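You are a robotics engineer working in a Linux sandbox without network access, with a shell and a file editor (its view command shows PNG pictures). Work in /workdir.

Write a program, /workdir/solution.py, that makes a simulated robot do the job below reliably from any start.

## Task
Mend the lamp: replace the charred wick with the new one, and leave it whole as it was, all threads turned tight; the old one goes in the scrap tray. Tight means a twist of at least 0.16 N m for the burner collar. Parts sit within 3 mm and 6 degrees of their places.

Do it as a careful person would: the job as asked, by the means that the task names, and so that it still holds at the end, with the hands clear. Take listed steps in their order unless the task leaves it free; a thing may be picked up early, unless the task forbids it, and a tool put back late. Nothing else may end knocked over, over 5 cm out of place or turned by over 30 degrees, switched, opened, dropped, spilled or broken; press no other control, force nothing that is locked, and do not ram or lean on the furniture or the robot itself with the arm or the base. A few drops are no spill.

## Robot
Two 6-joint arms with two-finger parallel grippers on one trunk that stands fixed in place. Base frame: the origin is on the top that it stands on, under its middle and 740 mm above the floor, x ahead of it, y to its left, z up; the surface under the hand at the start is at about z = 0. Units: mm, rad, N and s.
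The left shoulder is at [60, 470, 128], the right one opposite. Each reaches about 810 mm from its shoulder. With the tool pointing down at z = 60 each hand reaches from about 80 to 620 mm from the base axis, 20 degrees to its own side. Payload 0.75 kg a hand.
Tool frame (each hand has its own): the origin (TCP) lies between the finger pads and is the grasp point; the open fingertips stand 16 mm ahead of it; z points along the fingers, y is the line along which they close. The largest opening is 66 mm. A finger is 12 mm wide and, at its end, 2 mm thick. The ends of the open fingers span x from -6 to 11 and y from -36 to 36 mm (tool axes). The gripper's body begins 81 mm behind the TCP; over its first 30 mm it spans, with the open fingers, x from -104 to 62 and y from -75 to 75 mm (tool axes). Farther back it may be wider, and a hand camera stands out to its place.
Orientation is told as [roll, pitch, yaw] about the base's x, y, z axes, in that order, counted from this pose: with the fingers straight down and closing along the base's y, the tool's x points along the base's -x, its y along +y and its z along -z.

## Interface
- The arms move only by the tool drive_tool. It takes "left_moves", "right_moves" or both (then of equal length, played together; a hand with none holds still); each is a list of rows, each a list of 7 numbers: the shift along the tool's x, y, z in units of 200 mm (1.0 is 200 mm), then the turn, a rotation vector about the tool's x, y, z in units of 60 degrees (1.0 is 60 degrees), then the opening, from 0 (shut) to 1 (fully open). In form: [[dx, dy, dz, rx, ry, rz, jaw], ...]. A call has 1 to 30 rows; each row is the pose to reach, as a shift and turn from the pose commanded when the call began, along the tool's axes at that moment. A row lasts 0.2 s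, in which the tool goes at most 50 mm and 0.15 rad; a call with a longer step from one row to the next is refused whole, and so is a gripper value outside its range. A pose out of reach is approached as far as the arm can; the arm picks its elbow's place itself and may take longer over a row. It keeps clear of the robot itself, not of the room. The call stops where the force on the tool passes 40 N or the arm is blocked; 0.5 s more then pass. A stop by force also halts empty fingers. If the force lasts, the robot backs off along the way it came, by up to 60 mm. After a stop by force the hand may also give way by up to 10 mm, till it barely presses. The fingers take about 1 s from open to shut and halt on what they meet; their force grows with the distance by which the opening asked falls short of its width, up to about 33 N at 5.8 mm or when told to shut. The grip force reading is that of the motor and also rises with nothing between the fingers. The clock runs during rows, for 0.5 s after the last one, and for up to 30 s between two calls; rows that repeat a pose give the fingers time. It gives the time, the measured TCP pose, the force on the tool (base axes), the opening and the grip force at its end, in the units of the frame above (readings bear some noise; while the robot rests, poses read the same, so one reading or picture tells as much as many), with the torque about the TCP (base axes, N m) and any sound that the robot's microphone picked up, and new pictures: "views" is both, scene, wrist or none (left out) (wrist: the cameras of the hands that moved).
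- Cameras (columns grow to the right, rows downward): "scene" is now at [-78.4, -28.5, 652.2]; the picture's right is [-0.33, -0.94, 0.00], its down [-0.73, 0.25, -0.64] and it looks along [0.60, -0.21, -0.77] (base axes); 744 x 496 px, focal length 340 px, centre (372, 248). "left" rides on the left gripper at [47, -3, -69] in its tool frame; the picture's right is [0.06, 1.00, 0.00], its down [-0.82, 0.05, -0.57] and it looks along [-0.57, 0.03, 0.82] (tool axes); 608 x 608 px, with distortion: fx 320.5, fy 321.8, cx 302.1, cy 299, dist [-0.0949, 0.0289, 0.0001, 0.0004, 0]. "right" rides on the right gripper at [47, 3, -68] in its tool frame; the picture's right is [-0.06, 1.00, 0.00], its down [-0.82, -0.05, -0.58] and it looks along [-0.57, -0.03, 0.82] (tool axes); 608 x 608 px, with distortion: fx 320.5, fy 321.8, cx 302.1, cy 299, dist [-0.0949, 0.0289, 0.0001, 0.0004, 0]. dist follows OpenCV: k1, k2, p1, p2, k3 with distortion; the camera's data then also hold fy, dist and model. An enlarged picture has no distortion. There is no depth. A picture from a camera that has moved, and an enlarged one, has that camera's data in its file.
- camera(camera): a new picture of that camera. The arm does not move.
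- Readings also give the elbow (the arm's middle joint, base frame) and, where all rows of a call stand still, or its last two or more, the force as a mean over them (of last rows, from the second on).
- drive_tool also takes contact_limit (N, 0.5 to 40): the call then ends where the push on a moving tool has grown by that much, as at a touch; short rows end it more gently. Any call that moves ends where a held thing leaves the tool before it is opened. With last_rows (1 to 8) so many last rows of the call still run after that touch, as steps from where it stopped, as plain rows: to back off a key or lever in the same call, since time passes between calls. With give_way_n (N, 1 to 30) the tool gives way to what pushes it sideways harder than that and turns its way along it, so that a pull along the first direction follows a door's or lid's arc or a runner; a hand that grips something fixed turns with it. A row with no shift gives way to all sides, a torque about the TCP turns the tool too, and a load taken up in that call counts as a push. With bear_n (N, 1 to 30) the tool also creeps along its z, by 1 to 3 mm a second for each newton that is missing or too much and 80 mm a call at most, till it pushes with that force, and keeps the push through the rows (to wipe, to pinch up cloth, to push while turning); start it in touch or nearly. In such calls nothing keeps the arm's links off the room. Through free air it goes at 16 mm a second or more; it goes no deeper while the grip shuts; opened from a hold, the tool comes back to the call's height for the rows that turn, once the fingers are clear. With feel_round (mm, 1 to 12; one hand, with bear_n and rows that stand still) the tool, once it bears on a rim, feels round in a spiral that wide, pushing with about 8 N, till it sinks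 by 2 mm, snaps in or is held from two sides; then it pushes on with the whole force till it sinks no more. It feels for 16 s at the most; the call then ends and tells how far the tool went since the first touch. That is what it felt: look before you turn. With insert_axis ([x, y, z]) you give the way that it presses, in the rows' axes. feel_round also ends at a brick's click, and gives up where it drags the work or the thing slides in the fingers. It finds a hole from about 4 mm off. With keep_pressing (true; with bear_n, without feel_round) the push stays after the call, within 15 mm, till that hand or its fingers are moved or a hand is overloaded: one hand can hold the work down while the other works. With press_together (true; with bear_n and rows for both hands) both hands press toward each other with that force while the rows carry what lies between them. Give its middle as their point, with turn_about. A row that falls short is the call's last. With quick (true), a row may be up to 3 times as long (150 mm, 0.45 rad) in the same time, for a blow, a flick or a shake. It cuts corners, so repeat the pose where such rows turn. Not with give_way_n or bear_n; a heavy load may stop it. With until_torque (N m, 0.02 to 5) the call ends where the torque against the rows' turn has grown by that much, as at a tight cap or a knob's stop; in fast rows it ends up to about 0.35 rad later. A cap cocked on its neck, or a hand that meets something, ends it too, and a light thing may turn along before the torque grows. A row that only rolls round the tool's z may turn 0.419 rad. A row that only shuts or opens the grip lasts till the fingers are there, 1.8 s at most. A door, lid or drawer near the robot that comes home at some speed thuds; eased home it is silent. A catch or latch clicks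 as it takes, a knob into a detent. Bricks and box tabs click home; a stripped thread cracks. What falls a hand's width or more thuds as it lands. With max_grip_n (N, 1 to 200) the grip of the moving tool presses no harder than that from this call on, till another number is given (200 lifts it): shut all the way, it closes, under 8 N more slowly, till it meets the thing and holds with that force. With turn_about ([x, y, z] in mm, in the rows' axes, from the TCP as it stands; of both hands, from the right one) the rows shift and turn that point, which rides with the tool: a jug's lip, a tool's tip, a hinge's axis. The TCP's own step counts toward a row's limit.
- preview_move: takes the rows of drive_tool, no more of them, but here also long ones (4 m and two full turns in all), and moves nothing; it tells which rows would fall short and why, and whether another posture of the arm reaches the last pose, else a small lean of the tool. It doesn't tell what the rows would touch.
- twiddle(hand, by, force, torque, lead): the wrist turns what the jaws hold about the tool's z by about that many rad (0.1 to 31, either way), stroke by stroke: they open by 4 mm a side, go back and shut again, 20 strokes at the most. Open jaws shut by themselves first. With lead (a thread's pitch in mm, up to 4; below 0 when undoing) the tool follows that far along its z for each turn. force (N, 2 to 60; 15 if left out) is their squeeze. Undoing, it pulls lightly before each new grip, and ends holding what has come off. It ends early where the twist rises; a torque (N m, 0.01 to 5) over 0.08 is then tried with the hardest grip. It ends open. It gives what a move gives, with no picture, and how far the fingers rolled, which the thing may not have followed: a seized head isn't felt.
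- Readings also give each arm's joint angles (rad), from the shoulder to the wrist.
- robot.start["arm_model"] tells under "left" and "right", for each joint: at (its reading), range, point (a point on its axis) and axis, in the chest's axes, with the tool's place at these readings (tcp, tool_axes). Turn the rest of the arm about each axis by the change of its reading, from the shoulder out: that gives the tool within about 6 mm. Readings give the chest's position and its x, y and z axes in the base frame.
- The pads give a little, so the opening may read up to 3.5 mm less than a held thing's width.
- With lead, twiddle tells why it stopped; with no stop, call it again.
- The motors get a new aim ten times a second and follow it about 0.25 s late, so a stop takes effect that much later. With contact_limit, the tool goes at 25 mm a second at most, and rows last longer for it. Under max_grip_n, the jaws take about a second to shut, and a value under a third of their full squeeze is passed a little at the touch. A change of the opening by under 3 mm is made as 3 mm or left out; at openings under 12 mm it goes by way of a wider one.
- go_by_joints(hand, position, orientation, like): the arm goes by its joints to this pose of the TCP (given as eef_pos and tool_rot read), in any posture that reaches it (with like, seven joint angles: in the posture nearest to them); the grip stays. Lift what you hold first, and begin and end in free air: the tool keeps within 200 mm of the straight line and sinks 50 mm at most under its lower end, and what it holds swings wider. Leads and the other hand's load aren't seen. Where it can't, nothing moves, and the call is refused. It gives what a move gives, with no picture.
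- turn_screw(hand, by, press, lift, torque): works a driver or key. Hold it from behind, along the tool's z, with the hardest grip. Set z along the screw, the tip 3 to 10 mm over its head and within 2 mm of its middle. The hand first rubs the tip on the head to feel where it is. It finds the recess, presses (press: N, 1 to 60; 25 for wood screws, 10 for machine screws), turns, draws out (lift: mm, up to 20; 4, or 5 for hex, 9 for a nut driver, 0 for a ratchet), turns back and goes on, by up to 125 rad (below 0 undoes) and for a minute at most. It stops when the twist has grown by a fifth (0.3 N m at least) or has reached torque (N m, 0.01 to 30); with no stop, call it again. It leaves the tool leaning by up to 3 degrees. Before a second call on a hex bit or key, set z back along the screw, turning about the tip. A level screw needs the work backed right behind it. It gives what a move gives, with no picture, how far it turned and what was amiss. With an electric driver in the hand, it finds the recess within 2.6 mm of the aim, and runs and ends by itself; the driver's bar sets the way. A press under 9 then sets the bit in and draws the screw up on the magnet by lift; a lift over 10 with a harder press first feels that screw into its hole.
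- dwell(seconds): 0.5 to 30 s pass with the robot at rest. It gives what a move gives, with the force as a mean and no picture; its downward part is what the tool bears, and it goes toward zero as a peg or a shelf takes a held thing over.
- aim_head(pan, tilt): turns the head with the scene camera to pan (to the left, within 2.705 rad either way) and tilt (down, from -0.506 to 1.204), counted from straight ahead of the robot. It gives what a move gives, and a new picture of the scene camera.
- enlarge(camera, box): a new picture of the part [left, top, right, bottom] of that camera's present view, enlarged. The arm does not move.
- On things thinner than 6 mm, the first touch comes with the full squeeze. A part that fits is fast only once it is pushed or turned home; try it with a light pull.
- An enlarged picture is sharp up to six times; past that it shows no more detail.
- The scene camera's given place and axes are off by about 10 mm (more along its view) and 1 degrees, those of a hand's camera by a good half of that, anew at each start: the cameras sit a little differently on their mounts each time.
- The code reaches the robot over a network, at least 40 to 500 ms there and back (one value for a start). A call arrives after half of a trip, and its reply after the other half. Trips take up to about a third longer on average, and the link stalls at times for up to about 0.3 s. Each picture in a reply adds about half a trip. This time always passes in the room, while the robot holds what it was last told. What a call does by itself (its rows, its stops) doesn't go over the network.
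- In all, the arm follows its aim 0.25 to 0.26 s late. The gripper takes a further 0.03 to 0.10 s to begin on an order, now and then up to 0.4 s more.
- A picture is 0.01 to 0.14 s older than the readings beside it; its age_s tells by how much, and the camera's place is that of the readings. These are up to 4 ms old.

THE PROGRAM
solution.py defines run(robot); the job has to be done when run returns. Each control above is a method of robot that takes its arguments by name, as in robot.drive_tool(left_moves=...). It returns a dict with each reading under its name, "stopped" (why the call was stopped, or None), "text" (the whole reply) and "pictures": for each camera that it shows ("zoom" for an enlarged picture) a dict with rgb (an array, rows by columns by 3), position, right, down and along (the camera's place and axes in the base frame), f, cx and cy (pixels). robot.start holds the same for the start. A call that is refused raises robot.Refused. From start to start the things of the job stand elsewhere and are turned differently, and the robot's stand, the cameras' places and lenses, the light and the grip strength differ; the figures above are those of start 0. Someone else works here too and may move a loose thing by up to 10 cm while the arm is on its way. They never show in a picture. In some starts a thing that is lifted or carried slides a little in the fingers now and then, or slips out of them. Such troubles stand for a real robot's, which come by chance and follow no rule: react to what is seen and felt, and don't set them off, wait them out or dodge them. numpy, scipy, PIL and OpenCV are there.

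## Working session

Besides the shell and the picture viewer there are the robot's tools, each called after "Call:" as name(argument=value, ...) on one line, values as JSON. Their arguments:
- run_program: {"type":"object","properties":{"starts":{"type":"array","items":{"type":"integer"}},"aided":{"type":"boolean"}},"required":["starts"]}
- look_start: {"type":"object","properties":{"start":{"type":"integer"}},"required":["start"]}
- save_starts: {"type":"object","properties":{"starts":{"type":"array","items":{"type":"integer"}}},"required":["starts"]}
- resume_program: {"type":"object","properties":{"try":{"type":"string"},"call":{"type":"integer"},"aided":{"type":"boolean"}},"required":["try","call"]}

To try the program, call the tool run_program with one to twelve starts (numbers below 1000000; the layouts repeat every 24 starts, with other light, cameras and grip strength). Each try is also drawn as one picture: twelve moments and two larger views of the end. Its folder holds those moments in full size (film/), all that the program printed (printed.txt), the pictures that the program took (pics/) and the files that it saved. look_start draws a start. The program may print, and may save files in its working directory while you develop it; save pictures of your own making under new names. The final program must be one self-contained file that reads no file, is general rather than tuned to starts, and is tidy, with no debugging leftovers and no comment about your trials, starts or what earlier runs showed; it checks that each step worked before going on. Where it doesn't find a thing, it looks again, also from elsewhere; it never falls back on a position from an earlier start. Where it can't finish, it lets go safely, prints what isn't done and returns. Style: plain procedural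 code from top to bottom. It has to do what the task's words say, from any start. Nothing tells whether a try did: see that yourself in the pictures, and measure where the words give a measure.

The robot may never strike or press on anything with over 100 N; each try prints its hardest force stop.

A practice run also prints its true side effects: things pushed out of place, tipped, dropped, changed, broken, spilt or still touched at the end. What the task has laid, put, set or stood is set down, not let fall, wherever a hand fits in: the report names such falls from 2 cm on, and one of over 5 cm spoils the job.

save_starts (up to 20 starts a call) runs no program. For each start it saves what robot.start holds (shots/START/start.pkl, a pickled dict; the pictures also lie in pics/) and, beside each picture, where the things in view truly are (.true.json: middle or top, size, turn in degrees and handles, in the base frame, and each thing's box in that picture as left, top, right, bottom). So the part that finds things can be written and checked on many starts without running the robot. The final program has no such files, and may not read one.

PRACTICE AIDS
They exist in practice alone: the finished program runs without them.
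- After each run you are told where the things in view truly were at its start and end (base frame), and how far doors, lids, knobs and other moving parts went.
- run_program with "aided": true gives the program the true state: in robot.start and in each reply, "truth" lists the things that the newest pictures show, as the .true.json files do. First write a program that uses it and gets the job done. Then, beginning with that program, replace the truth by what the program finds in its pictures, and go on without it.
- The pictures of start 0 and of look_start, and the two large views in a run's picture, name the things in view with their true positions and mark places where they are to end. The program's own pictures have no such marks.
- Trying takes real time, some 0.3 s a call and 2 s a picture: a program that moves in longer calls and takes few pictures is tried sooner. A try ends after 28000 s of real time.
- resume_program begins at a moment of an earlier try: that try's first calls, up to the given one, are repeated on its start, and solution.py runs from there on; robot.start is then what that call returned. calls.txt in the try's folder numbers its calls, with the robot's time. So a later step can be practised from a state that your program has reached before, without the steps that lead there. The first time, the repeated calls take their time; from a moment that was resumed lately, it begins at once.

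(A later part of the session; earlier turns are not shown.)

```bash
cd /workdir; cat src/d_arm.py
```

```text
# ---------------------------------------------------------------- the arms

def command(name, **arguments):
    """Calls the robot and keeps the newest readings."""
    reply = getattr(S.robot, name)(**arguments)
    if "left_eef_pos" in reply:
        S.readings = reply
    return reply


def read_joints(hand):
    return np.array(S.readings[hand + "_joint angles"], float)[[0, 1, 3, 4, 5, 6]]


def width(hand):
    return float(S.readings[hand + "_grip_width"])


def loads(q):
    """How much more of the arm's weight each joint bears than in a middling posture."""
    fore = np.sin(q[1] + q[2])
    return np.array([0, np.sin(q[1] + ELBOW_SKEW) + 0.6 * fore - 1, fore - 1, 0, np.sin(q[1] + q[2] + q[4]), 0])


def joint_errors(q, errors):
    return errors[:6] + loads(q) * [0, errors[6], errors[7], 0, 0, 0]


def true_pose(hand, q, errors=None):
    """Where the tool is for joint readings: errors holds six joint offsets, two sags and a shift in x and y."""
    errors = S.arm[hand].errors if errors is None else errors
    p, axes, _ = forward(hand, q + joint_errors(q, errors))
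    return p + at(errors[8:], 0), axes


def joints_for(hand, p, axes):
    """The joint readings at which the tool truly has a pose."""
    errors = S.arm[hand].errors
    q = inverse(hand, p - at(errors[8:], 0), axes)
    return q - joint_errors(q, errors)


def reachable(hand, p, axes):
    q = joints_for(hand, p, axes)
    return bool((q > JOINT_LIMITS[0]).all() and (q < JOINT_LIMITS[1]).all()) and gap(p, SHOULDER[hand]) > 220


def tool(hand):
    return true_pose(hand, S.arm[hand].q)


def read_pose(hand):
    """The joint angles that belong to the read pose of a tool."""
    axes = Rotation.from_euler("xyz", S.readings[hand + "_tool_rot"]).as_matrix() @ TOOL_DOWN
    return inverse(hand, np.array(S.readings[hand + "_eef_pos"], float), axes)


def set_up_arm(hand):
    """Commands the pose at which the hand is, so that the commanded pose is known from here on."""
    aim, readings = read_pose(hand), S.readings
    command("go_by_joints", hand=hand, position=list(readings[hand + "_eef_pos"]),
            orientation=list(readings[hand + "_tool_rot"]), like=list(readings[hand + "_joint angles"]))
    S.arm[hand] = SimpleNamespace(errors=np.zeros(10), mount=nominal_mount(hand), sights=[], views=[], jaw=1.0,
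                                  q=read_joints(hand), aim=aim, biases=[np.zeros(6)], lesson=None, lead=LEAD.copy(),
                                  doubt=np.array([np.diag(0.3 * np.abs(row) + 0.001) ** 2 for row in LEAD]))


def send(hand, aims, **options):
    """Drives through joint aims, in rows as short as the robot asks; raises Trouble if it is stopped."""
    arm, steps = S.arm[hand], []
    for before, after in zip([arm.aim, *aims], aims):
        (p0, axes0, _), (p1, axes1, _) = forward(hand, before), forward(hand, after)
        widest = 0.38 if np.allclose(before[:5], after[:5]) else 0.135
        count = int(max(np.linalg.norm(p1 - p0) / 45, max(np.linalg.norm(rotvec(axes1 @ axes0.T)),
                                                          abs(after[5] - before[5])) / widest)) + 1
        steps += list(np.linspace(before, after, count + 1)[1:])
    for first in range(0, len(steps), 30):
        p0, axes0, _ = forward(hand, arm.aim)
        rows = []
        for q in steps[first:first + 30]:
            p, axes, _ = forward(hand, q)
            rows.append([*(axes0.T @ (p - p0) / 200).tolist(), *(rotvec(axes0.T @ axes) / np.radians(60)).tolist(),
                         arm.jaw])
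        stopped = command("drive_tool", **{hand + "_moves": rows}, views="none", **options)["stopped"]
        arm.q, arm.aim, arm.lesson = read_joints(hand) + np.mean(arm.biases[-12:], 0), q, None
        if stopped:
            arm.aim = read_pose(hand)
            arm.doubt[:, 0, 0] += 0.003 ** 2
            raise Trouble(f"the {hand} arm was stopped: {stopped}")


def lead_terms(q, way):
    return np.column_stack([np.ones(6), way, loads(q), loads(q) * way])


def learn_lead(hand):
    """Learns from the last free move how far each joint stays behind its aim."""
    arm = S.arm[hand]
    if arm.lesson is None:
        return
    (start, way, aim), arm.lesson = arm.lesson, None
    arm.doubt += np.diag([1.0, 0.2, 0, 0]) * (0.0003 + 0.003 * np.linalg.norm((arm.q - start)[1:3])) ** 2
    for j in np.flatnonzero(way):
        row = lead_terms(arm.q, way)[j]
        stuck = abs(arm.q[j] - start[j]) < 0.0007
        surprise = np.clip(aim[j] - arm.q[j] + stuck * way[j] * 0.001 - row @ arm.lead[j], -0.012, 0.012)
        gain = arm.doubt[j] @ row / (row @ arm.doubt[j] @ row + 0.002 ** 2)
        arm.lead[j] += gain * surprise
        arm.doubt[j] -= np.outer(gain, row @ arm.doubt[j])
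    arm.lead[:, 1] = np.maximum(arm.lead[:, 1], 0.3 * LEAD[:, 1])


def follow(hand, path, free=True):
    """Drives through joint readings, each joint's aim set ahead by its lead."""
    learn_lead(hand)
    arm = S.arm[hand]
    start, q, aims, way = arm.q, arm.q, [], np.zeros(6)
    for target in path:
        moving = np.abs(target - q) > 0.001
        way, q = np.where(moving, np.sign(target - q), way), np.where(moving, target, q)
        aims.append(q + (lead_terms(q, way) * arm.lead).sum(1))
    last = aims[-1]
    if MODE[0]: aims += [last + WIGGLE[0] * np.eye(6)[5], last]
    aims += [last]
    if MODE[0] > 1: aims += [q + (lead_terms(q, np.zeros(6)) * arm.lead).sum(1)]
    send(hand, aims)
    arm.lesson = (start, way, last) if free else None


def shares(size, speed):
    """How much of a move is done after each row, eased at both ends."""
    count = int(np.ceil(size / speed)) + 2
    pace = np.minimum(1, np.minimum(np.arange(count) + 1, count - np.arange(count)) / 3)
    return np.cumsum(pace) / pace.sum()


def move(hand, pose, speed=12.0, free=True):
    """Moves straight to a nearby pose at a speed in mm a row."""
    (p0, axes0), (p1, axes1) = tool(hand), pose
    swing = rotvec(axes1 @ axes0.T)
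    path = [joints_for(hand, p0 + share * (p1 - p0), turn(share * swing) @ axes0)
            for share in shares(max(np.linalg.norm(p1 - p0), 100 * np.linalg.norm(swing)), speed)]
    if np.linalg.norm(true_pose(hand, path[-1])[0] - p1) > 2 or path[-1][4] > 2.19:
        raise Trouble(f"the {hand} arm can't reach {np.round(p1)}")
    follow(hand, path, free)


def set_jaws(hand, opening, force=None):
    learn_lead(hand)
    arm = S.arm[hand]
    arm.jaw = float(np.clip(opening / FULL_OPEN, 0, 1))
    send(hand, [arm.aim], **({} if force is None else {"max_grip_n": force}))


def in_world(hand, pic):
    """A hand camera's picture with the camera's true pose, the tool's pose and the fingers' mask."""
    position, axes = nominal_mount(hand)
    read_axes = camera_axes(pic) @ axes.T
    q = inverse(hand, pic["position"] - read_axes @ position, read_axes)
    p, tool_axes = true_pose(hand, q)
    position, axes = S.arm[hand].mount
    pic = placed(prepared(pic), p + tool_axes @ position, tool_axes @ axes)
    return dict(pic, q=q, tool=(p, tool_axes), fingers=finger_mask(pic, p, tool_axes, width(hand)))


def look(hand):
    """A new picture; its camera's place also gives the joints more finely than their own readings."""
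    pic = in_world(hand, command("camera", camera=hand)["pictures"][hand])
    S.arm[hand].q = pic["q"]
    S.arm[hand].biases.append(pic["q"] - read_joints(hand))
    return pic


def calibrate_mount(hand):
    """Finds how the camera sits on the hand from a picture of the open fingers."""
    pic = prepared(command("camera", camera=hand)["pictures"][hand])
    guesses = [(0, 0, 0), (9, 0, 0), (-9, 0, 0), (0, 0, 9), (0, 0, -9), (0, 7, 0), (0, -7, 0)]
    quality, position, axes = max((fit_mount(hand, pic, width(hand), g) for g in guesses), key=lambda fit: fit[0])
    S.arm[hand].mount = position, axes
    return quality


def add_sight(hand, pic, fit, lamp):
    """Learns the arm's errors anew from all its sights of the lamp; returns the worst misfit."""
    arm, (p, axes) = S.arm[hand], pic["tool"]
    arm.sights.append((pic["q"], axes.T @ (fit.o + 70 * fit.a - p), axes.T @ fit.a, at(lamp, 70)))
    usual = np.array([0, 0, 0, 0, 0, 0, 0.002, 0.008, 0, 0])
    spread = np.array([0.025, 0.015, 0.015, 0.06, 0.035, 0.05, 0.003, 0.006, 12, 12])

    def misfit(x):
        errors, rows = usual + x * spread, [x]
        for q, middle, axis, place in arm.sights:
            p, axes = true_pose(hand, q, errors)
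            rows += [(p + axes @ middle - place) / 0.5, (axes @ axis)[:2] / 0.004]
        return np.concatenate(rows)

    best = least_squares(misfit, (arm.errors - usual) / spread, loss="soft_l1", f_scale=2.5)
    arm.errors = usual + best.x * spread
    return float(np.abs(best.fun[10:]).max())
```

```bash
cd /workdir; cat src/e_world.py src/f_find.py
```

```text
# ---------------------------------------------------------------- what stands where, and the way between

def add_thing(name, o, on=None):
    """on is None for the table, or the lamp, the block, the tray or a hand; a held thing's pose is in the tool frame."""
    S.things[name] = SimpleNamespace(o=np.array(o, float), a=UP, on=on)


def shape_of(name):
    return "base" if name == "lamp" else name.split()[-1]


def host_of(name):
    """The thing that has to be seen to know where this one is."""
    return S.things[name].on if S.things[name].on in ("lamp", "block") else name


def pose_of(name):
    thing = S.things[name]
    if thing.on in HANDS:
        p, axes = tool(thing.on)
        return p + axes @ thing.o, axes @ thing.a
    if host_of(name) != name:
        o, a = pose_of(thing.on)
        return o + a * thing.o[2], a
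    return thing.o, thing.a


def held(hand):
    return next((name for name, thing in S.things.items() if thing.on == hand), None)


def pile(name):
    """The shapes (name, height) of a thing and of all that sits on it."""
    riders = [(shape_of(part), S.things[part].o[2]) for part in S.things if part != name and host_of(part) == name]
    return [(shape_of(name), 0.0)] + [("tube", 0.0)] * (name == "lamp") + riders


def bodies(*without):
    """The bodies of all things but the named ones and what sits on those."""
    found = []
    for name in S.things:
        if name not in without and host_of(name) not in without:
            found += stack(pile(name)[:2 if name == "lamp" else 1], *pose_of(name))
    return found


def hand_balls(opening, load=None):
    """Balls (x, y, z, radius) in the tool frame that cover the hand and its load (shape, origin, axis)."""
    balls = [(55, 0, -80, 28), (0, 0, -150, 45), (0, 0, -200, 45)]
    balls += [(x, y, -106, 27) for x in (-78, -40, 0, 36) for y in (-50, 0, 50)]
    balls += [(x, side * (opening / 2 + y), z, r) for side in (1, -1)
              for x, y, z, r in ((3, 1, 12, 5), (2, 5, -4, 10), (0, 10, -24, 16), (-3, 22, -55, 26))]
    if load is not None:
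        shape, o, a = SHAPES[load[0]], *load[1:]
        u, v = across(a)
        balls += [(*(o + a * z + shape.radius * (u * np.cos(t) + v * np.sin(t))), 0)
                  for z in np.linspace(0, shape.top, 4) for t in np.arange(8) * np.pi / 4]
    return np.array(balls, float)


def clearance(hand, pose, balls, obstacles, floor=-np.inf):
    """The least distance between the arm at a pose and the obstacles, the leaflet, the robot's pole and a floor."""
    p, axes = pose
    elbow = forward(hand, inverse(hand, p, axes))[2]
    points = np.vstack([p + balls[:, :3] @ axes.T, np.linspace(p - HAND_LENGTH * axes[:, 2], elbow, 5)])
    radii = np.r_[balls[:, 3], [40.0] * 5]
    room = points[:, 2] - floor
    cylinders = [(o, a, OBSTACLE_RADIUS.get(name, SHAPES[name].radius), SHAPES[name].top) for name, o, a in obstacles]
    feet = [(at(xy + S.arm[hand].errors[8:], 0), UP, radius, top) for *xy, radius, top in ROBOT_FEET]
    for o, a, radius, top in cylinders + feet:
        z = (points - o) @ a
        out, over = np.linalg.norm(points - o - z[:, None] * a, axis=1) - radius, np.maximum(z - top, -z)
        room = np.minimum(room, np.hypot(np.maximum(out, 0), np.maximum(over, 0)) + np.minimum(np.maximum(out, over), 0))
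    if S.leaflet is not None:
        foot, front, half = S.leaflet
        d = points - foot
        room = np.minimum(room, np.max([d @ (front * 0.91 + UP * 0.42), np.abs(d @ np.cross(UP, front)) - half,
                                        points[:, 2] - 275], 0))
    return float((room - radii).min())


def balls_now(hand):
    name = held(hand)
    return hand_balls(width(hand), name and (shape_of(name), S.things[name].o, S.things[name].a))


def raised(hand, pose, height):
    """A pose lifted to a height, drawn back toward the shoulder as far as the reach asks."""
    p, axes = pose
    for back in range(0, 200, 15):
        place = at(p, max(p[2], height)) - outward(hand, p) * back
        if height <= p[2] or reachable(hand, place, axes):
            return joints_for(hand, place, axes)
    return joints_for(hand, p, axes)


def joint_path(hand, corners):
    """Joint readings, a row each, from one corner of a route to the next."""
    path = []
    for a, b in zip(corners, corners[1:]):
        (p0, axes0), (p1, axes1) = true_pose(hand, a), true_pose(hand, b)
        size = max(np.linalg.norm(p1 - p0), 230 * np.linalg.norm(rotvec(axes1 @ axes0.T)), 230 * np.abs(b - a).max())
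        path += [a + share * (b - a) for share in shares(size, 28.0)] if size > 0.5 else []
    return path or corners[-1:]


def travel(hand, pose):
    """Takes the shortest of some routes up, over and down that keeps well clear of everything."""
    start, balls, obstacles = tool(hand), balls_now(hand), bodies(held(hand))
    if not reachable(hand, *pose):
        raise Trouble(f"the {hand} arm can't reach {np.round(pose[0])}")
    ends = [(end[0], clearance(hand, end, balls, obstacles, 70)) for end in (start, pose)]
    heights = sorted({(max(a, start[0][2]), max(b, pose[0][2])) for a in range(0, 381, 45) for b in (0, a - 45, a)}
                     | {(start[0][2], max(b, pose[0][2])) for b in range(0, 381, 45)}, key=sum)
    best = -np.inf, None
    for first, second in heights:
        path = joint_path(hand, [S.arm[hand].q, raised(hand, start, first), raised(hand, pose, second),
                                 joints_for(hand, *pose)])
        spare = np.inf
        for q in path:
            step = true_pose(hand, q)
            wanted = min(TRAVEL_ROOM, *(room + 0.3 * np.linalg.norm(step[0] - p) for p, room in ends))
            spare = min(spare, clearance(hand, step, balls, obstacles, 70) - wanted + 3)
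            if spare < best[0]:
                break
        best = max(best, (spare, path), key=lambda route: route[0])
        if spare >= 0:
            break
    if best[0] < -0.5 * TRAVEL_ROOM:
        raise Trouble(f"the {hand} arm has no free way to {np.round(pose[0])}")
    follow(hand, best[1])


def rest(hand):
    """Takes a hand to its own side, out of the other's way and the head's view."""
    place = at(SHOULDER[hand] + [240, 0, 0], 325)
    if np.linalg.norm(tool(hand)[0] - place) > 40:
        travel(hand, (place, posture(hand, place)))


def take_turn(hand):
    """Only one hand at a time works between the shoulders."""
    rest(HANDS[hand == "left"])


# ---------------------------------------------------------------- finding things

def ring(radius, z, count=16):
    angle = np.arange(count) * 2 * np.pi / count
    return np.column_stack([radius * np.cos(angle), radius * np.sin(angle), np.full(count, float(z))])


def sample(pic, image, points):
    """An image's values at the pixels of points; 0 outside the picture."""
    x, y = np.moveaxis(np.round(project(pic, points)).astype(int), -1, 0)
    rows, columns = image.shape
    return image[np.clip(y, 0, rows - 1), np.clip(x, 0, columns - 1)] * ((x >= 0) & (x < columns) & (y >= 0) & (y < rows))


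def grid(middle, reach, step):
    ticks = np.arange(-reach, reach + 0.01, step)
    return middle + np.stack(np.meshgrid(ticks, ticks, 0.0, indexing="ij"), -1)[:, :, 0]


def coloured(pic, low, high, others):
    """+1 where a pixel's tints lie within bounds, -1 where not, and 0 where fingers or other bodies are in the way."""
    sign = np.where(((pic["tint"] > low) & (pic["tint"] < high)).all(2), 1, -1).astype(np.float32)
    for name, o, a in others:
        points = o + np.vstack([ring(r + 2, z) for r, z in SHAPES[name].p]) @ np.array([*across(a), a])
        if not SHAPES[name].clear and ((points - pic["position"]) @ pic["along"]).min() > 10:
            cv2.fillConvexPoly(sign, cv2.convexHull(np.clip(project(pic, points), -2e4, 2e4).astype(np.int32)), 0)
    return sign if pic.get("fingers") is None else sign * (pic["fingers"] == 0)


def on_table(places, margin=0.0):
    """Which places lie on the table's open part, before the leaflet."""
    ok = (places[..., 0] > 10 + margin) & (places[..., 0] < 680 - margin) & (np.abs(places[..., 1]) < 600 - margin)
    if S.leaflet is not None:
        foot, front, half = S.leaflet
        ok &= ((places - foot) @ front > 12 + margin) | (np.abs((places - foot) @ np.cross(UP, front)) > half + 60 + margin)
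    return ok


def likely_places(pic, name, near, reach):
    """The few places (score, origin) on the level of near where a picture has a patch of a thing's colour and size."""
    radius, bottom, top, low, high, _ = LOOKS[name]
    sign = coloured(pic, low, high, bodies(name))
    places = grid(near, reach, max(3.0, reach / 80))
    inside = np.vstack([ring(share * radius, z, 8) for share in (0.5, 0.85) for z in np.linspace(bottom, top, 3)])
    outside = ring(1.15 * radius + 7, (bottom + top) / 2, 24)
    score = (sum(sample(pic, sign, places + point) for point in inside) / len(inside)
             - sum(sample(pic, sign, places + point) for point in outside) / len(outside))
    score = cv2.GaussianBlur(score, (0, 0), 1.0) * on_table(places)
    found = []
    while len(found) < 4 and score.max() > 0.45:
        best = places[np.unravel_index(score.argmax(), score.shape)]
        found.append((float(score.max()), best))
        score[np.linalg.norm(places - best, axis=2) < radius + 20] = 0
    return found


def fit_thing(pic, name, o, reach=0.0, sure=True):
    """Fits a thing that stands near o; unless sure, the camera's own height and lean are still in doubt."""
    shapes, others = pile(name), bodies(name)
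    if reach:
        o = sweep(pic, shapes, o, UP, reach, others)
    if sure:
        return refine(pic, shapes, o, UP, others, (20, 20, 0.7), 0.3, (3, 2, 1.2))
    return refine(pic, shapes, o, UP, others, (30, 30, 25), 4.0, (9, 7, 5, 4, 3, 2, 1.5, 1.2))


def enlarged_scene(name, o):
    top = SHAPES[shape_of(name)].top
    half = np.clip(1.7 * max(top, 2 * LOOKS[name][0]) * S.scene["f"] / np.linalg.norm(o - S.scene["position"]) / 2, 42, 99)
    half = np.array([1.5 * half, half])
    middle = np.clip(project(S.scene, o + UP * top / 2), half, np.array(S.scene["rgb"].shape[1::-1]) - half - 1)
    box = [int(v) for v in (*(middle - half), *(middle + half))]
    return prepared(command("enlarge", camera="scene", box=box)["pictures"]["zoom"])


def pick_out(pic, name, near, reach, sure=True):
    """The fit of a thing within reach of near in a picture, or None."""
    best = None
    for score, o in likely_places(pic, name, near, reach):
        if name == "tray":
            return SimpleNamespace(o=o, a=UP, quality=score)
        view = enlarged_scene(name, o) if pic is S.scene else pic
        fit = fit_thing(view, name, o, 32 if name in ("block", "chimney") else 20, sure)
        if fit.quality > (best.quality if best else LOOKS[name][5]):
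            best = fit
        if best and best.quality > LOOKS[name][5] + 0.12:
            break
    return best


def find_leaflet():
    """The leaflet's foot (middle, the way it faces, half its length), from where its white first meets the table."""
    places = grid(np.array([600.0, 100.0, 0.0]), 450, 3.0)[70:170]
    white = sample(S.scene, coloured(S.scene, (-9, -9, 0.1), (9, -0.3, 9), bodies()), places) > 0
    white = cv2.morphologyEx(white.astype(np.uint8), cv2.MORPH_OPEN, np.ones((3, 3), np.uint8))
    columns = np.flatnonzero(white.any(0))
    foot = places[white.argmax(0)[columns], columns]
    best = foot[:0], None
    for angle in np.radians(np.arange(-40, 41)):
        front = -np.array([np.cos(angle), np.sin(angle), 0.0])
        close = np.abs((foot @ front)[:, None] - foot @ front) < 4
        if len(foot) and close.sum(1).max() > len(best[0]):
            best = foot[close[close.sum(1).argmax()]], front
    foot, front = best
    if len(foot) > 30:
        S.leaflet = (foot[0] + foot[-1]) / 2, front, max(220.0, 430 - gap(foot[0], foot[-1]) / 2)


def look_from_head():
    for hand in HANDS:
        rest(hand)
    S.scene = prepared(command("aim_head", pan=0.0, tilt=1.0)["pictures"]["scene"])


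def within_tray(pic, near):
    """The place nearest to near that lies well inside the tray in a close picture, or None."""
    places = grid(near, 28, 4.0).reshape(-1, 3)
    points = np.vstack([ring(radius, z) for radius in (22, 36) for z in (0, SHAPES["tray"].top)])
    wood, red = (sum(sample(pic, coloured(pic, *bounds, bodies("tray")), places + point) > 0 for point in points)
                 for bounds in (WOOD, LOOKS["tray"][3:5]))
    cost = np.where((wood < 4) & (red > 14), 8 * wood + np.linalg.norm(places - near, axis=1), np.inf)
    say('tray',wood[cost.argmin()],red[cost.argmin()],wood[len(wood)//2],red[len(wood)//2]) #D
    return SimpleNamespace(o=places[cost.argmin()], a=UP, quality=1.0) if np.isfinite(cost.min()) else None


def find(hand, name, reach=130.0):
    """Looks for a thing where it was, then round about, and notes where it stands; returns the picture or None."""
    pic, thing = look(hand), S.things[name]
    fit = within_tray(pic, thing.o) if name == "tray" else fit_thing(pic, name, thing.o)
    if name != "tray" and fit.quality < LOOKS[name][5] + 0.12:
        fits = [f for f in (fit, pick_out(pic, name, at(thing.o, 0), reach)) if f and f.quality > LOOKS[name][5]]
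        fit = max(fits, key=lambda f: f.quality, default=None)
    say('find',hand,name,fit and fit.quality,fit and fit.o-thing.o,fit and fit.o,tr(name)) #D
    if fit is None:
        return None
    thing.o, thing.a = fit.o, fit.a
    return pic


def fit_on_host(pic, name, heights):
    """Fits a part by itself on its host's axis, from each of some heights; adds its height and its offset there."""
    o, a = pose_of(host_of(name))
    fit = max((refine(pic, [(shape_of(name), 0.0)], o + a * height, a, bodies(name), (0.7, 0.7, 6), 1.5, (3, 2, 1.2))
               for height in heights), key=lambda fit: fit.quality)
    fit.height, fit.aside = (fit.o - o) @ a, np.linalg.norm(np.cross(fit.o - o, a))
    say('on host',name,fit.quality,'h',fit.height,'aside',fit.aside,'lean',lean(fit.a,a),tr(name)) #D
    return fit


def view_of(hand, target, back, height, pitch, spin):
    """A pose from which the hand's camera sees a place, or None if it is out of reach or too near to something."""
    axes = posture(hand, target, pitch, spin)
    pose = at(target, height) + unit(at(axes[:, 0], 0)) * back, axes
    room = 22 if S.arm[hand].sights else 55
    if reachable(hand, *pose) and clearance(hand, pose, balls_now(hand), bodies(held(hand)), 60) > room:
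        return pose
    return None


def calibrate(hand):
    """Looks at the lamp from each of the views that is open now and new to this arm, and learns the arm's errors."""
    arm, lamp = S.arm[hand], S.things["lamp"]
    for view in LAMP_VIEWS:
        pose = None if view in arm.views else view_of(hand, lamp.o, *view)
        if pose is None:
            continue
        take_turn(hand)
        travel(hand, pose)
        pic = look(hand)
        fit = pick_out(pic, "lamp", at(lamp.o, 0), 160, sure=False)
        arm.views.append(view)
        say('view',hand,view,fit and fit.quality,fit and fit.o-lamp.o,fit and lean(fit.a)) #D
        if fit is None:
            continue
        if len(arm.sights) > 1 and gap(fit.o, lamp.o) > 25:
            arm.sights, lamp.o = [], at(fit.o, 0)
        add_sight(hand, pic, fit, lamp.o)
    if not arm.sights:
        raise Trouble(f"the {hand} hand's camera doesn't show the lamp")


def search(name):
    """Finds a thing anywhere on the table: from the head, and if that fails from the hands."""
    S.things.pop(name, None) if name not in ("lamp", "block") else None
    middle = np.array([340.0, 0.0, 0.0])
    look_from_head()
    fit = pick_out(S.scene, name, middle, 480)
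    for hand in sorted(HANDS, key=lambda hand: hand != S.main):
        for x, y, spin in SEARCH_VIEWS if fit is None and not held(hand) else ():
            calibrate(hand)
            place = np.array([x, -SIDE[hand] * y, 0.0])
            pose = view_of(hand, place, 90, 285, 10, -SIDE[hand] * spin)
            if pose is not None:
                take_turn(hand)
                travel(hand, pose)
                fit = pick_out(look(hand), name, place, 240)
                if fit:
                    break
    if fit is None:
        raise Trouble(f"the {name} is nowhere to be seen")
    say('search',name,fit.quality,fit.o,tr(name)) #D
    add_thing(name, at(fit.o, 0))


def survey():
    """Finds the leaflet, the lamp with its parts, the tray, the block and the new wick."""
    middle = np.array([340.0, 0.0, 0.0])
    look_from_head()
    find_leaflet()
    add_thing("lamp", middle)
    for name in ("old wick", "collar", "spreader", "gallery", "chimney"):
        add_thing(name, UP * PARTS[name].seat, "lamp")
    missing = []
    for name in ("lamp", "tray", "block", "new wick"):
        fit = pick_out(S.scene, name, middle, 400, sure=name != "lamp")
        say('survey',name,fit and fit.quality,fit and fit.o,tr(name)) #D
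        if fit:
            add_thing(name, at(fit.o, 0))
        else:
            missing.append(name)
    if "lamp" in missing:
        raise Trouble("the lamp is nowhere to be seen")
    places = grid(middle, 600, 5.0)
    bare = sample(S.scene, coloured(S.scene, *WOOD, bodies()), places) > 0
    S.bare = places[::4, ::4][(cv2.blur(bare.astype(np.float32), (19, 19)) > 0.96)[::4, ::4]]
    S.main = min(HANDS, key=lambda hand: gap(SHOULDER[hand], S.things["lamp"].o))
    calibrate(S.main)
    for name in missing:
        search(name)
```

```bash
cd /workdir; cat src/g_handle.py; cat src/dev.py src/ex.py src/x1.py src/resume.py
```

```text
# ---------------------------------------------------------------- choosing hands, grips and places

def planned_grip(name, pitch):
    """A part's origin and axis in the tool frame when it is gripped as it should be."""
    a = posture("left", UP, pitch).T @ UP
    return np.array([float(name != "collar"), 0.0, 8.0]) - a * PARTS[name].grip, a


def grip_of(name):
    return S.things[name].o, S.things[name].a


def hold_pose(hand, grip, o, spin, up=UP):
    """The tool's pose at which a part in this grip stands with its origin at o."""
    axes = posture(hand, o, 0, spin)
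    axes = swing_onto(axes @ grip[1], up) @ axes
    return o - axes @ grip[0], axes


def seat_of(name, host):
    """The height of a part's origin when it rests on the lamp, in the block or in the tray."""
    if host == "lamp":
        return THREAD_START if name == "collar" else PARTS[name].seat
    return BLOCK_SEAT if host == "block" else TRAY_FLOOR


def site_of(name, host):
    """A part's place on a host: its origin there and the height of what it has to be lifted over."""
    top = max(height + SHAPES[shape].top for shape, height in pile(host) if shape != shape_of(name))
    return SimpleNamespace(host=host, o=S.things[host].o + UP * seat_of(name, host), top=top)


def table_site(o):
    return SimpleNamespace(host=None, o=o, top=30.0)


def present_site(name):
    return table_site(S.things[name].o) if host_of(name) == name else site_of(name, host_of(name))


def spin_at(hand, name, grip, site):
    """The spin at which a hand has most room to work at a site, or None if it can't."""
    best, balls, obstacles = (6.0, None), hand_balls(FULL_OPEN), bodies(name, site.host)
    for spin in (0, 30, -30, 60, -60, 85, -85):
        poses = [hold_pose(hand, grip, o, spin) for o in (site.o - 5 * UP, at(site.o, site.top + HOVER + 3))]
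        if all(reachable(hand, *pose) for pose in poses):
            room = min(22, *(clearance(hand, pose, balls, obstacles) for pose in poses))
            best = max(best, (room - abs(spin) / 30, spin), key=lambda choice: choice[0])
            if room >= 22:
                break
    return best[1]


def carrier(name, *sites):
    """A hand and a grip that serve at all the sites, or None."""
    for pitch in PARTS[name].pitches:
        for hand in sorted(HANDS, key=lambda hand: hand != S.main):
            grip = planned_grip(name, pitch)
            if not held(hand) and all(spin_at(hand, name, grip, site) is not None for site in sites):
                return hand, grip
    return None


def free_sites(name, hands):
    """Bare places on the table with room round them, the handiest for these hands first."""
    places = S.bare[on_table(S.bare, 70)]
    cost = np.linalg.norm(places - S.things["lamp"].o, axis=1)
    for hand in hands:
        reach = np.linalg.norm((places - SHOULDER[hand])[:, :2], axis=1)
        cost += 2 * np.maximum(reach - 430, 0) + 4 * np.maximum(300 - reach, 0)
    for shape, o, _ in bodies(name):
        least = OBSTACLE_RADIUS.get(shape, SHAPES[shape].radius) + SHAPES[shape_of(name)].radius + 30
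        wanted = 200 if "chimney" in (name, shape) and o[2] < 50 else least + 30
        away = np.linalg.norm((places - o)[:, :2], axis=1)
        cost += np.where(away < least, np.inf, 5 * np.maximum(wanted - away, 0))
    cost += 5 * np.maximum(170 - np.linalg.norm(places, axis=1), 0)
    return [table_site(places[i]) for i in np.argsort(cost)[:60] if np.isfinite(cost[i])]


def plan_carry(name, goal):
    """Who takes a part, in what grip, and where to: straight to its goal, or to the table for the other hand."""
    source, target = present_site(name), goal and site_of(name, goal)
    way = target and carrier(name, source, target)
    if way:
        return *way, target
    for site in free_sites(name, HANDS if goal else [S.main]):
        way = carrier(name, source, site)
        if way and (goal is None or carrier(name, site, target)):
            return *way, site
    raise Trouble(f"no hand can carry the {name} to the {goal or 'table'}")


# ---------------------------------------------------------------- picking and placing

def approach(hand, name, grip, site, host, height):
    """Brings the hand over a site, with the grip's origin at a height, till the host shows right below it."""
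    for _ in range(5):
        site.o = at(S.things[host].o, site.o[2])
        spin = spin_at(hand, name, grip, site)
        if spin is None:
            raise Trouble(f"the {hand} hand can't get at the {host}")
        take_turn(hand)
        travel(hand, hold_pose(hand, grip, at(site.o, height), spin))
        if find(hand, host) is None:
            search(host)
        elif gap(site.o, S.things[host].o) < 15:
            return spin
    raise Trouble(f"the {host} keeps moving")


def fit_held(hand, pic, o, a, slack, tilt, spreads=(4, 3, 2, 1.2)):
    """Fits the held part in the tool frame."""
    name, (p, axes) = held(hand), pic["tool"]
    others = [(shape, axes.T @ (origin - p), axes.T @ axis) for shape, origin, axis in bodies(name)]
    return refine(placed(pic, *S.arm[hand].mount), [(shape_of(name), 0.0)], o, a, others, slack, tilt, spreads)


def check_load(hand, pic):
    """Makes sure that the part is still between the fingers, and notes it if it has slid there."""
    name = held(hand)
    thing, seen = S.things[name], S.things[name].seen
    if width(hand) < PARTS[name].width - 8:
        raise Trouble(f"the {name} slipped out")
    fit = fit_held(hand, pic, seen.o, seen.a, (5, 0.5, 5), (0.7, 5))
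    if fit.quality < 0.8 * seen.quality:
        middle = seen.o + seen.a * PARTS[name].grip
        for angle in np.radians([0, 9, -9, 18, -18]):
            for slide in (0, 4, -4, 8, -8):
                a = turn([0, angle, 0]) @ seen.a
                other = fit_held(hand, pic, middle - a * (PARTS[name].grip + slide), a, (5, 0.5, 5), (0.7, 5))
                fit = other if other.quality > fit.quality + 0.05 else fit
    slid = np.linalg.norm(fit.o - seen.o) > 1.2 or lean(fit.a, seen.a) > 2.0
    say('load',name,'q %.2f/%.2f'%(fit.quality,seen.quality),fit.o-seen.o,'%.1f'%lean(fit.a,seen.a),'SLID'*bool(slid),'w',width(hand),pose_of(name)[0],tr(name)) #D
    if slid and fit.quality > 0.55 * seen.quality:
        thing.o, thing.a, thing.seen = thing.o + fit.o - seen.o, swing_onto(seen.a, fit.a) @ thing.a, fit


def lower_onto(hand, name, grip, spin, above=22.0):
    """Lowers the open fingers round a part, looking on the way."""
    for attempt in range(9):
        move(hand, hold_pose(hand, grip, pose_of(name)[0] + UP * above * (attempt == 0), spin), speed=8)
        pic = find(hand, host_of(name), 60)
        if pic is None:
            raise Trouble(f"the {name} is no longer under the hand")
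        miss = hold_pose(hand, grip, pose_of(name)[0], spin)[0] - tool(hand)[0]
        say('  miss',miss) #D
        if np.linalg.norm(miss * [1, 1, 0.7]) < 1.0 + 0.15 * attempt:
            return pic
    raise Trouble(f"the fingers didn't get round the {name}")


def close_on(hand, name, force):
    set_jaws(hand, 0, force)
    if abs(width(hand) - PARTS[name].width) > 4:
        raise Trouble(f"the fingers closed to {width(hand):.0f} mm on the {name}")


def take_over(hand, name):
    """Notes how a part that has just been gripped sits in the fingers."""
    pic, thing = look(hand), S.things[name]
    (o, a), (p, axes) = pose_of(name), pic["tool"]
    thing.on, thing.o, thing.a = hand, axes.T @ (o - p), axes.T @ a
    fit = fit_held(hand, pic, thing.o, thing.a, (1.5, 1.5, 0.5), 0.4)
    thing.seen = fit_held(hand, pic, fit.o, fit.a, (5, 0.5, 5), (0.7, 5))
    say('took',name,'w',width(hand),thing.o,'tight',fit.o-thing.o,'%.1f'%lean(fit.a,thing.a),'q',fit.quality,'loose',thing.seen.o-thing.o,'%.1f'%lean(thing.seen.a,thing.a),tr(name)) #D
    thing.o, thing.a = fit.o, fit.a


def lift(hand, by, speed=6.0):
    p, axes = tool(hand)
    move(hand, (p + UP * by, axes), speed)


def pick(hand, name, grip):
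    site = present_site(name)
    calibrate(hand)
    set_jaws(hand, FULL_OPEN)
    summit = max(site.top, site.o[2] + SHAPES[shape_of(name)].top)
    spin = approach(hand, name, grip, site, host_of(name), summit + HOVER + 8 - PARTS[name].grip)
    if name == "collar" and site.host == "lamp":
        unscrew(hand)
    else:
        lower_onto(hand, name, grip, spin)
        close_on(hand, name, PARTS[name].force)
        take_over(hand, name)
    lift(hand, site.top + HOVER - pose_of(name)[0][2])
    check_load(hand, look(hand))


def watch(hand, host):
    """Looks at the held part and, if it is the lamp or the block, at the host below it."""
    pic = look(hand)
    if host in ("lamp", "block"):
        fit = fit_thing(pic, host, S.things[host].o)
        say('host',fit.quality,fit.o-S.things[host].o,lean(fit.a)) #D
        if fit.quality > LOOKS[host][5]:
            S.things[host].o, S.things[host].a = fit.o, fit.a
    check_load(hand, pic)


def steer(hand, site, height, spin, speed, free=False, aside=0.0):
    """Moves the held part's foot to a height on a site's axis; returns by how much it misses that place."""
    name = held(hand)
    o, a = pose_of(site.host) if site.host else (site.o, UP)
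    shift = aside * unit(at(tool(hand)[1][:, 0], 0))
    move(hand, hold_pose(hand, grip_of(name), o + a * height + shift, spin, a), speed, free)
    watch(hand, site.host)
    o, a = pose_of(site.host) if site.host else (site.o, UP)
    miss = pose_of(name)[0] - (o + a * height + shift)
    st(hand,'steer',name,height,'miss',miss) #D
    return miss


def height_over(name, site):
    return pose_of(name)[0][2] - (pose_of(site.host)[0] if site.host else site.o)[2]


def descend(hand, site, height, spin):
    """Lowers the held part along a host's axis in short steps."""
    start = height_over(held(hand), site)
    for level in np.linspace(start, height, int(np.ceil((start - height) / 13)) + 1)[1:] if start > height + 1 else ():
        if steer(hand, site, level, spin, 4)[2] > 4:
            raise Trouble(f"the {held(hand)} sticks on its way down")


def thread(hand, site, entry, spin):
    """Gets the held part's foot past an entry, trying a little to either side where it meets a rim."""
    name = held(hand)
    for aside in (0, 0, 1, -1, 2, -2, 3, -3):
        for attempt in range(5):
            miss = steer(hand, site, entry + 4.5, spin, 5, True, aside)
            if np.linalg.norm(miss[:2]) < 0.6 + 0.1 * attempt and miss[2] < 3:
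                break
        if steer(hand, site, entry - 4.5, spin, 2.5, aside=aside)[2] < 2.2:
            return
        say('RIM',name,entry,aside) #D
        lift(hand, 4, speed=3)
    raise Trouble(f"the {name} doesn't go onto the {site.host}")


def set_down(hand, site, seat, spin):
    """Lowers the held part till it bears on something, which has to be near the height of its seat."""
    name, before = held(hand), np.inf
    for depth in (-5, -2, 0, 2, 4, 6, 8, 10):
        short = steer(hand, site, seat - depth, spin, 2.5 if depth > -5 else 5)[2]
        height = height_over(name, site)
        if short > 1.6 and height > before - 0.8 and (short > 3.5 or height < seat + 2):
            follow(hand, [S.arm[hand].q], free=False)
            if abs(height - seat) > (2.5 if site.host in ("lamp", "block") else 8):
                raise Trouble(f"the {name} bears on something {height - seat:.0f} mm above its place")
            return
        before = height
    raise Trouble(f"the {name} found nothing to stand on")


def let_go(hand, name, on, o, top):
    """Opens the fingers and draws them up, clear of a height."""
    set_jaws(hand, FULL_OPEN)
    add_thing(name, o, on)
    lift(hand, max(top + HOVER + 16 - tool(hand)[0][2], 0), speed=10)


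def put(hand, name, site):
    host = site.host
    top = max(site.top, site.o[2] + SHAPES[shape_of(name)].top)
    if host is None:
        spin = spin_at(hand, name, grip_of(name), site)
        travel(hand, hold_pose(hand, grip_of(name), at(site.o, site.top + HOVER), spin))
    else:
        spin = approach(hand, name, grip_of(name), site, host, site.top + HOVER)
    check_load(hand, look(hand))
    seat = seat_of(name, host) if host else 0.0
    for entry in {"lamp": PARTS[name].entries, "block": (BLOCK_TOP,)}.get(host, ()):
        descend(hand, site, entry + 10, spin)
        thread(hand, site, entry, spin)
    if host == "lamp":
        descend(hand, site, seat + 10, spin)
    set_down(hand, site, seat, spin)
    let_go(hand, name, host, UP * seat if host in ("lamp", "block") else pose_of(name)[0], top)
    pic = find(hand, host_of(name))
    if host in ("lamp", "block"):
        fit_on_host(pic, name, (seat, seat + 4, seat + 8))
    say('PUT',name,host,tr(name),tr('lamp')) #D


def bring(name, goal):
    for _ in range(4):
        hand, grip, site = plan_carry(name, goal)
        say('PLAN',name,goal,hand,round(lean(grip[1],-UP)),site.host,site.o) #D
        was = S.things[name].on, S.things[name].o
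        try:
            pick(hand, name, grip)
        except Trouble as trouble:
            say('TROUBLE',trouble) #D
            let_go(hand, name, *was, 160)
            say(tr(name))
            continue
        put(hand, name, site)
        if site.host == goal:
            return
    raise Trouble("x")


# ---------------------------------------------------------------- the collar's thread

def roll(hand, degrees, step=19.0):
    """Turns the wrist alone, anticlockwise from above; returns the twist against it in N m."""
    learn_lead(hand)
    arm, count = S.arm[hand], int(np.ceil(abs(degrees) / step))
    change = -SIDE[hand] * np.radians(degrees) * np.eye(6)[5]
    send(hand, [arm.aim + change * (k + 1) / count for k in range(count)] + [arm.aim + change])
    return -np.sign(degrees) * S.readings[hand + "_torque"][2]


def spin_of(hand):
    return -SIDE[hand] * np.degrees(S.arm[hand].q[5] + S.arm[hand].errors[5])


def grip_collar(hand, spin, force):
    """Takes a new hold of the collar's ring with the wrist at a spin, and notes how high the collar is."""
    collar = S.things["collar"]
    set_jaws(hand, FULL_OPEN)
    roll(hand, spin - spin_of(hand))
    fit = fit_on_host(lower_onto(hand, "collar", planned_grip("collar", 0), spin, 0), "collar", (collar.o[2],))
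    collar.o = UP * np.clip(fit.height, PARTS["collar"].seat, THREAD_START)
    close_on(hand, "collar", force)


def unscrew(hand):
    """Turns the collar till it comes free, and ends holding it."""
    collar = S.things["collar"]
    lower_onto(hand, "collar", planned_grip("collar", 0), 0)
    for stroke in range(14):
        grip_collar(hand, -STROKE / 2, 30 if stroke == 0 else PARTS["collar"].force)
        for k in range(10 * (stroke == 0)): #D
            st(hand,'break',roll(hand, 1),tr('collar'),tr('lamp')) #D
        twist = roll(hand, 20, step=4)
        st(hand,'undo',stroke,twist,tr('collar'),tr('lamp')) #D
        roll(hand, (STROKE / 2 if stroke < 6 else 0) - spin_of(hand))
        if stroke >= 6:
            find(hand, "lamp", 40)
            take_over(hand, "collar")
            return


def tighten(hand):
    """Turns the collar down its thread with a light grip, then tightens it by small steps."""
    grip = planned_grip("collar", 0)
    site = present_site("collar")
    approach(hand, "collar", grip, site, "lamp", site.top + HOVER)
    lower_onto(hand, "collar", grip, 0)
    for stroke in range(12):
        grip_collar(hand, STROKE / 2, 10)
        for k in range(11):
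            twist = roll(hand, -20, 10)
            st(hand,'do',stroke,twist) #D
            if twist > 0.12:
                break
        else:
            continue
        break
    grip_collar(hand, 30, 33)
    for k in range(40):
        twist = roll(hand, -1)
        look(hand)
        st(hand,'tight',twist,tr('collar'),tr('lamp')) #D
        if twist > 0.9 or k > 15 and twist > 0.2:
            break
    roll(hand, 2)
    let_go(hand, "collar", "lamp", UP * PARTS["collar"].seat, site.top)


import pickle
LOG=[]; TRUTH={}; TAG=['']; OUT=[]
_command=command
def note_truth(r):
    for t in r.get('truth') or []:
        if 'centre' in t: TRUTH[t['name']]=t
def snap():
    import copy
    return copy.deepcopy({k:v for k,v in vars(S).items() if k not in ('robot','readings','scene')})
def command(name,**kw):
    before=snap()
    r=_command(name,**kw); note_truth(r)
    pics={c:dict(p,rgb=cv2.imencode('.jpg',p['rgb'],[1,97,cv2.IMWRITE_JPEG_SAMPLING_FACTOR,cv2.IMWRITE_JPEG_SAMPLING_FACTOR_444])[1]) for c,p in r.get('pictures',{}).items() if 'rgb' in p}
    import sys
    f=sys._getframe(1); chain=[]
    while f and f.f_code.co_name!='run': chain.append(f.f_code.co_name); f=f.f_back
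    LOG.append(dict(name=name,tag=TAG[0],chain='<'.join(chain),kw=kw,text=r.get('text'),pics=pics,state={k:v for k,v in S.readings.items() if k not in('pictures','text','truth')},truth=dict(TRUTH),S=before))
    if r.get('stopped'): say('STOPPED',name,r['stopped'])
    if r.get('sound') or r.get('sounds'): say('SOUND',r.get('sound'),r.get('sounds'))
    return r
def say(*a):
    np.set_printoptions(suppress=True,precision=2,linewidth=200)
    OUT.append('[%d %.0fs] '%(len(LOG),S.readings['t'])+' '.join(('%.2f'%x if isinstance(x,float) else str(x.round(1)).replace('  ',' ') if isinstance(x,np.ndarray) else str(x)) for x in a))
def save():
    pickle.dump(LOG,open('log.pkl','wb')); open('say.txt','w').write('\n'.join(OUT)+'\n')
    pickle.dump(dict(S=snap(),state={k:v for k,v in S.readings.items() if k not in('pictures','text','truth')},truth=TRUTH),open('end.pkl','wb'))
NAMES={'lamp':'oil lamp base','tray':'scrap tray','block':'spreader block','new wick':'new wick','old wick':'charred wick','chimney':'glass chimney','gallery':'chimney gallery','collar':'burner collar','spreader':'flame spreader'}
def T(n):
    t=TRUTH.get(NAMES[n])
    return np.full(3,np.nan) if t is None else np.array([*t['centre'][:2],t['foot_top_z'][0]],float)
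def tr(n):
    t=TRUTH.get(NAMES[n]); return '' if t is None else 'true %s y%d t%d'%(T(n).astype(int),t['yaw'],t['tilt'])
def st(h,*tag):
    r=S.readings; q=S.arm[h].q
    say(*tag,tool(h)[0],'F',np.array(r[h+'_wrist_force']),'Tz',r[h+'_torque'][2],'spin %.1f lag %.0f'%(np.degrees(q[5])*SIDE[h],1000*(S.arm[h].aim[5]-q[5])*SIDE[h]),'w',r[h+'_grip_width'],r[h+'_finger_force'])


def run(robot):
    try: note_truth(robot.start); job(robot)
    except Exception:
        import traceback; say(traceback.format_exc())
    save()
def start(robot):
    S.robot, S.readings, S.arm, S.things, S.leaflet = robot, robot.start, {}, {}, None
    for hand in HANDS:
        set_up_arm(hand)
        calibrate_mount(hand)
    survey()
def job(robot):
    start(robot)
    for name,goal in (('chimney',None),('gallery',None),('spreader','block'),('collar',None),('old wick','tray'),('new wick','lamp'),('collar','lamp')):
        bring(name,goal)
    tighten(S.main)
    for name in ('spreader','gallery','chimney'):
        bring(name,'lamp')

def restore(robot):
    S.robot=robot; S.readings={'stopped': None, 't': 504.0, 'left_eef_pos': [352.2, 220.1, 205.5], 'left_tool_rot': [-0.026, -0.014, -0.735], 'left_wrist_force': [-6.6, 5.6, -4.3], 'left_torque': [-0.12, -0.28, 0.04], 'left_grip_width': 65.8, 'left_finger_force': 0.1, 'left_joint angles': [0.693, 0.077, 0.0, 1.552, 0.026, 1.501, -0.044], 'left_elbow': [123.0, 417.1, 423.1], 'right_eef_pos': [301.4, -472.0, 324.4], 'right_tool_rot': [0.023, 0.005, 0.0], 'right_wrist_force': [0.6, 0.5, -0.3], 'right_torque': [-0.01, -0.02, -0.02], 'right_grip_width': 66.0, 'right_finger_force': 0.2, 'right_joint angles': [-0.026, -0.335, 0.0, 1.59, 0.024, 1.894, -0.019], 'right_elbow': [16.9, -469.0, 431.1], "left joints allow a turn about the tool's z of":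 [2.967, -2.967], 'chest position': [0.1, -0.0, 128.0], 'chest axes': [[1.0, 0.0, 0.0], [0.0, 1.0, 0.0], [0.0, 0.0, 1.0]], 'head pan, tilt': [-0.052, 1.031]}; S.arm={}; TRUTH.update({'oil lamp base': {'name': 'oil lamp base', 'centre': [238.0, 98.0, 71.0], 'size': [140.0, 140.0, 141.0], 'yaw': -91.0, 'tilt': 0, 'foot_top_z': [0.0, 141.0]}, 'new wick': {'name': 'new wick', 'centre': [168.0, -67.0, 28.0], 'size': [32.0, 30.0, 55.0], 'yaw': -29.0, 'tilt': 0, 'foot_top_z': [0.0, 55.0]}, 'flame spreader': {'name': 'flame spreader', 'centre': [350.0, 220.0, 25.0], 'size': [29.0, 29.0, 37.0], 'yaw': -68.0, 'tilt': 0, 'foot_top_z': [6.0, 43.0]}, 'chimney gallery': {'name': 'chimney gallery', 'centre': [216.0, 271.0, 12.0], 'size': [58.0, 58.0, 24.0], 'yaw': -79.0, 'tilt': 0, 'foot_top_z': [0.0, 24.0]}, 'glass chimney': {'name': 'glass chimney', 'centre': [59.0, 201.0, 75.0], 'size': [58.0, 58.0, 150.0], 'yaw': -117.0, 'tilt': 0, 'foot_top_z': [0.0, 150.0]}, 'burner collar': {'name': 'burner collar', 'centre': [293.0, 396.0, 23.0], 'size': [54.0, 54.0, 46.0], 'yaw': -66.0, 'tilt': 0, 'foot_top_z': [0.0, 46.0]}, 'charred wick': {'name': 'charred wick', 'centre': [239.0, 98.0, 113.0], 'size': [32.0, 30.0, 55.0], 'yaw': -94.0, 'tilt': 0, 'foot_top_z': [85.0, 140.0]}, 'spreader block': {'name': 'spreader block', 'centre': [350.0, 220.0, 12.0], 'size': [60.0, 60.0, 24.0], 'yaw': -90.0, 'tilt': 0, 'foot_top_z': [0.0, 24.0]}, 'scrap tray': {'name': 'scrap tray', 'centre': [349.0, -234.0, 15.0], 'size': [130.0, 110.0, 30.0], 'yaw': -94.0, 'tilt': 0, 'foot_top_z': [0.0, 30.0]}, 'lamp leaflet': {'name': 'lamp leaflet', 'centre': [578.0, 92.0, 133.0], 'size': [420.0, 193.0, 265.0], 'yaw': -81.0, 'tilt': 0, 'foot_top_z': [0.0, 265.0]}})
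    for h,a in {'left': {'errors': [-0.0008617483707971217, -0.002238694754034262, 0.009018101966470191, -0.009464843764293093, 0.0013538658425458299, 0.02278081801353958, 0.0016908410499804447, 0.005453477141507563, 0.4028857448916664, -0.3458648380785795], 'mount': [[49.22508915485421, -4.752005941343617, -78.83966015946848], [[0.05683307820036138, -0.8221604751180337, -0.5664122976148335], [0.9983836370101107, 0.0466092096311555, 0.032522258758478584], [-0.0003384859454809115, -0.5673451098152236, 0.8234805102101275]]], 'aim': [0.7000209295630094, 0.09445241286073786, 1.5374422624315234, 0.02595437294528381, 1.5050176789586291, -0.035902119196497946], 'jaw': 1.0}, 'right': {'errors': [0.0, 0.0, 0.0, 0.0, 0.0, 0.0, 0.0, 0.0, 0.0, 0.0], 'mount': [[50.0166715485723, 4.534524426321026, -69.7607267495349], [[-0.055747397254670046, -0.8204037233293857, -0.5690612401581028], [0.9984419313750442, -0.047197407925067464, -0.02976771166795564], [-0.002436672198243268, -0.56983407614185, 0.8217566106772586]]], 'aim': [-0.004, -0.33506820912664476, 1.5854535917251489, 0.003833631893319229, 1.896484753889397, -0.004000000000000176], 'jaw': 1.0}}.items():
        set_up_arm(h); S.arm[h].errors=np.array(a['errors']); S.arm[h].mount=tuple(np.array(x) for x in a['mount']); S.arm[h].aim=np.array(a['aim']); S.arm[h].jaw=a['jaw']
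```

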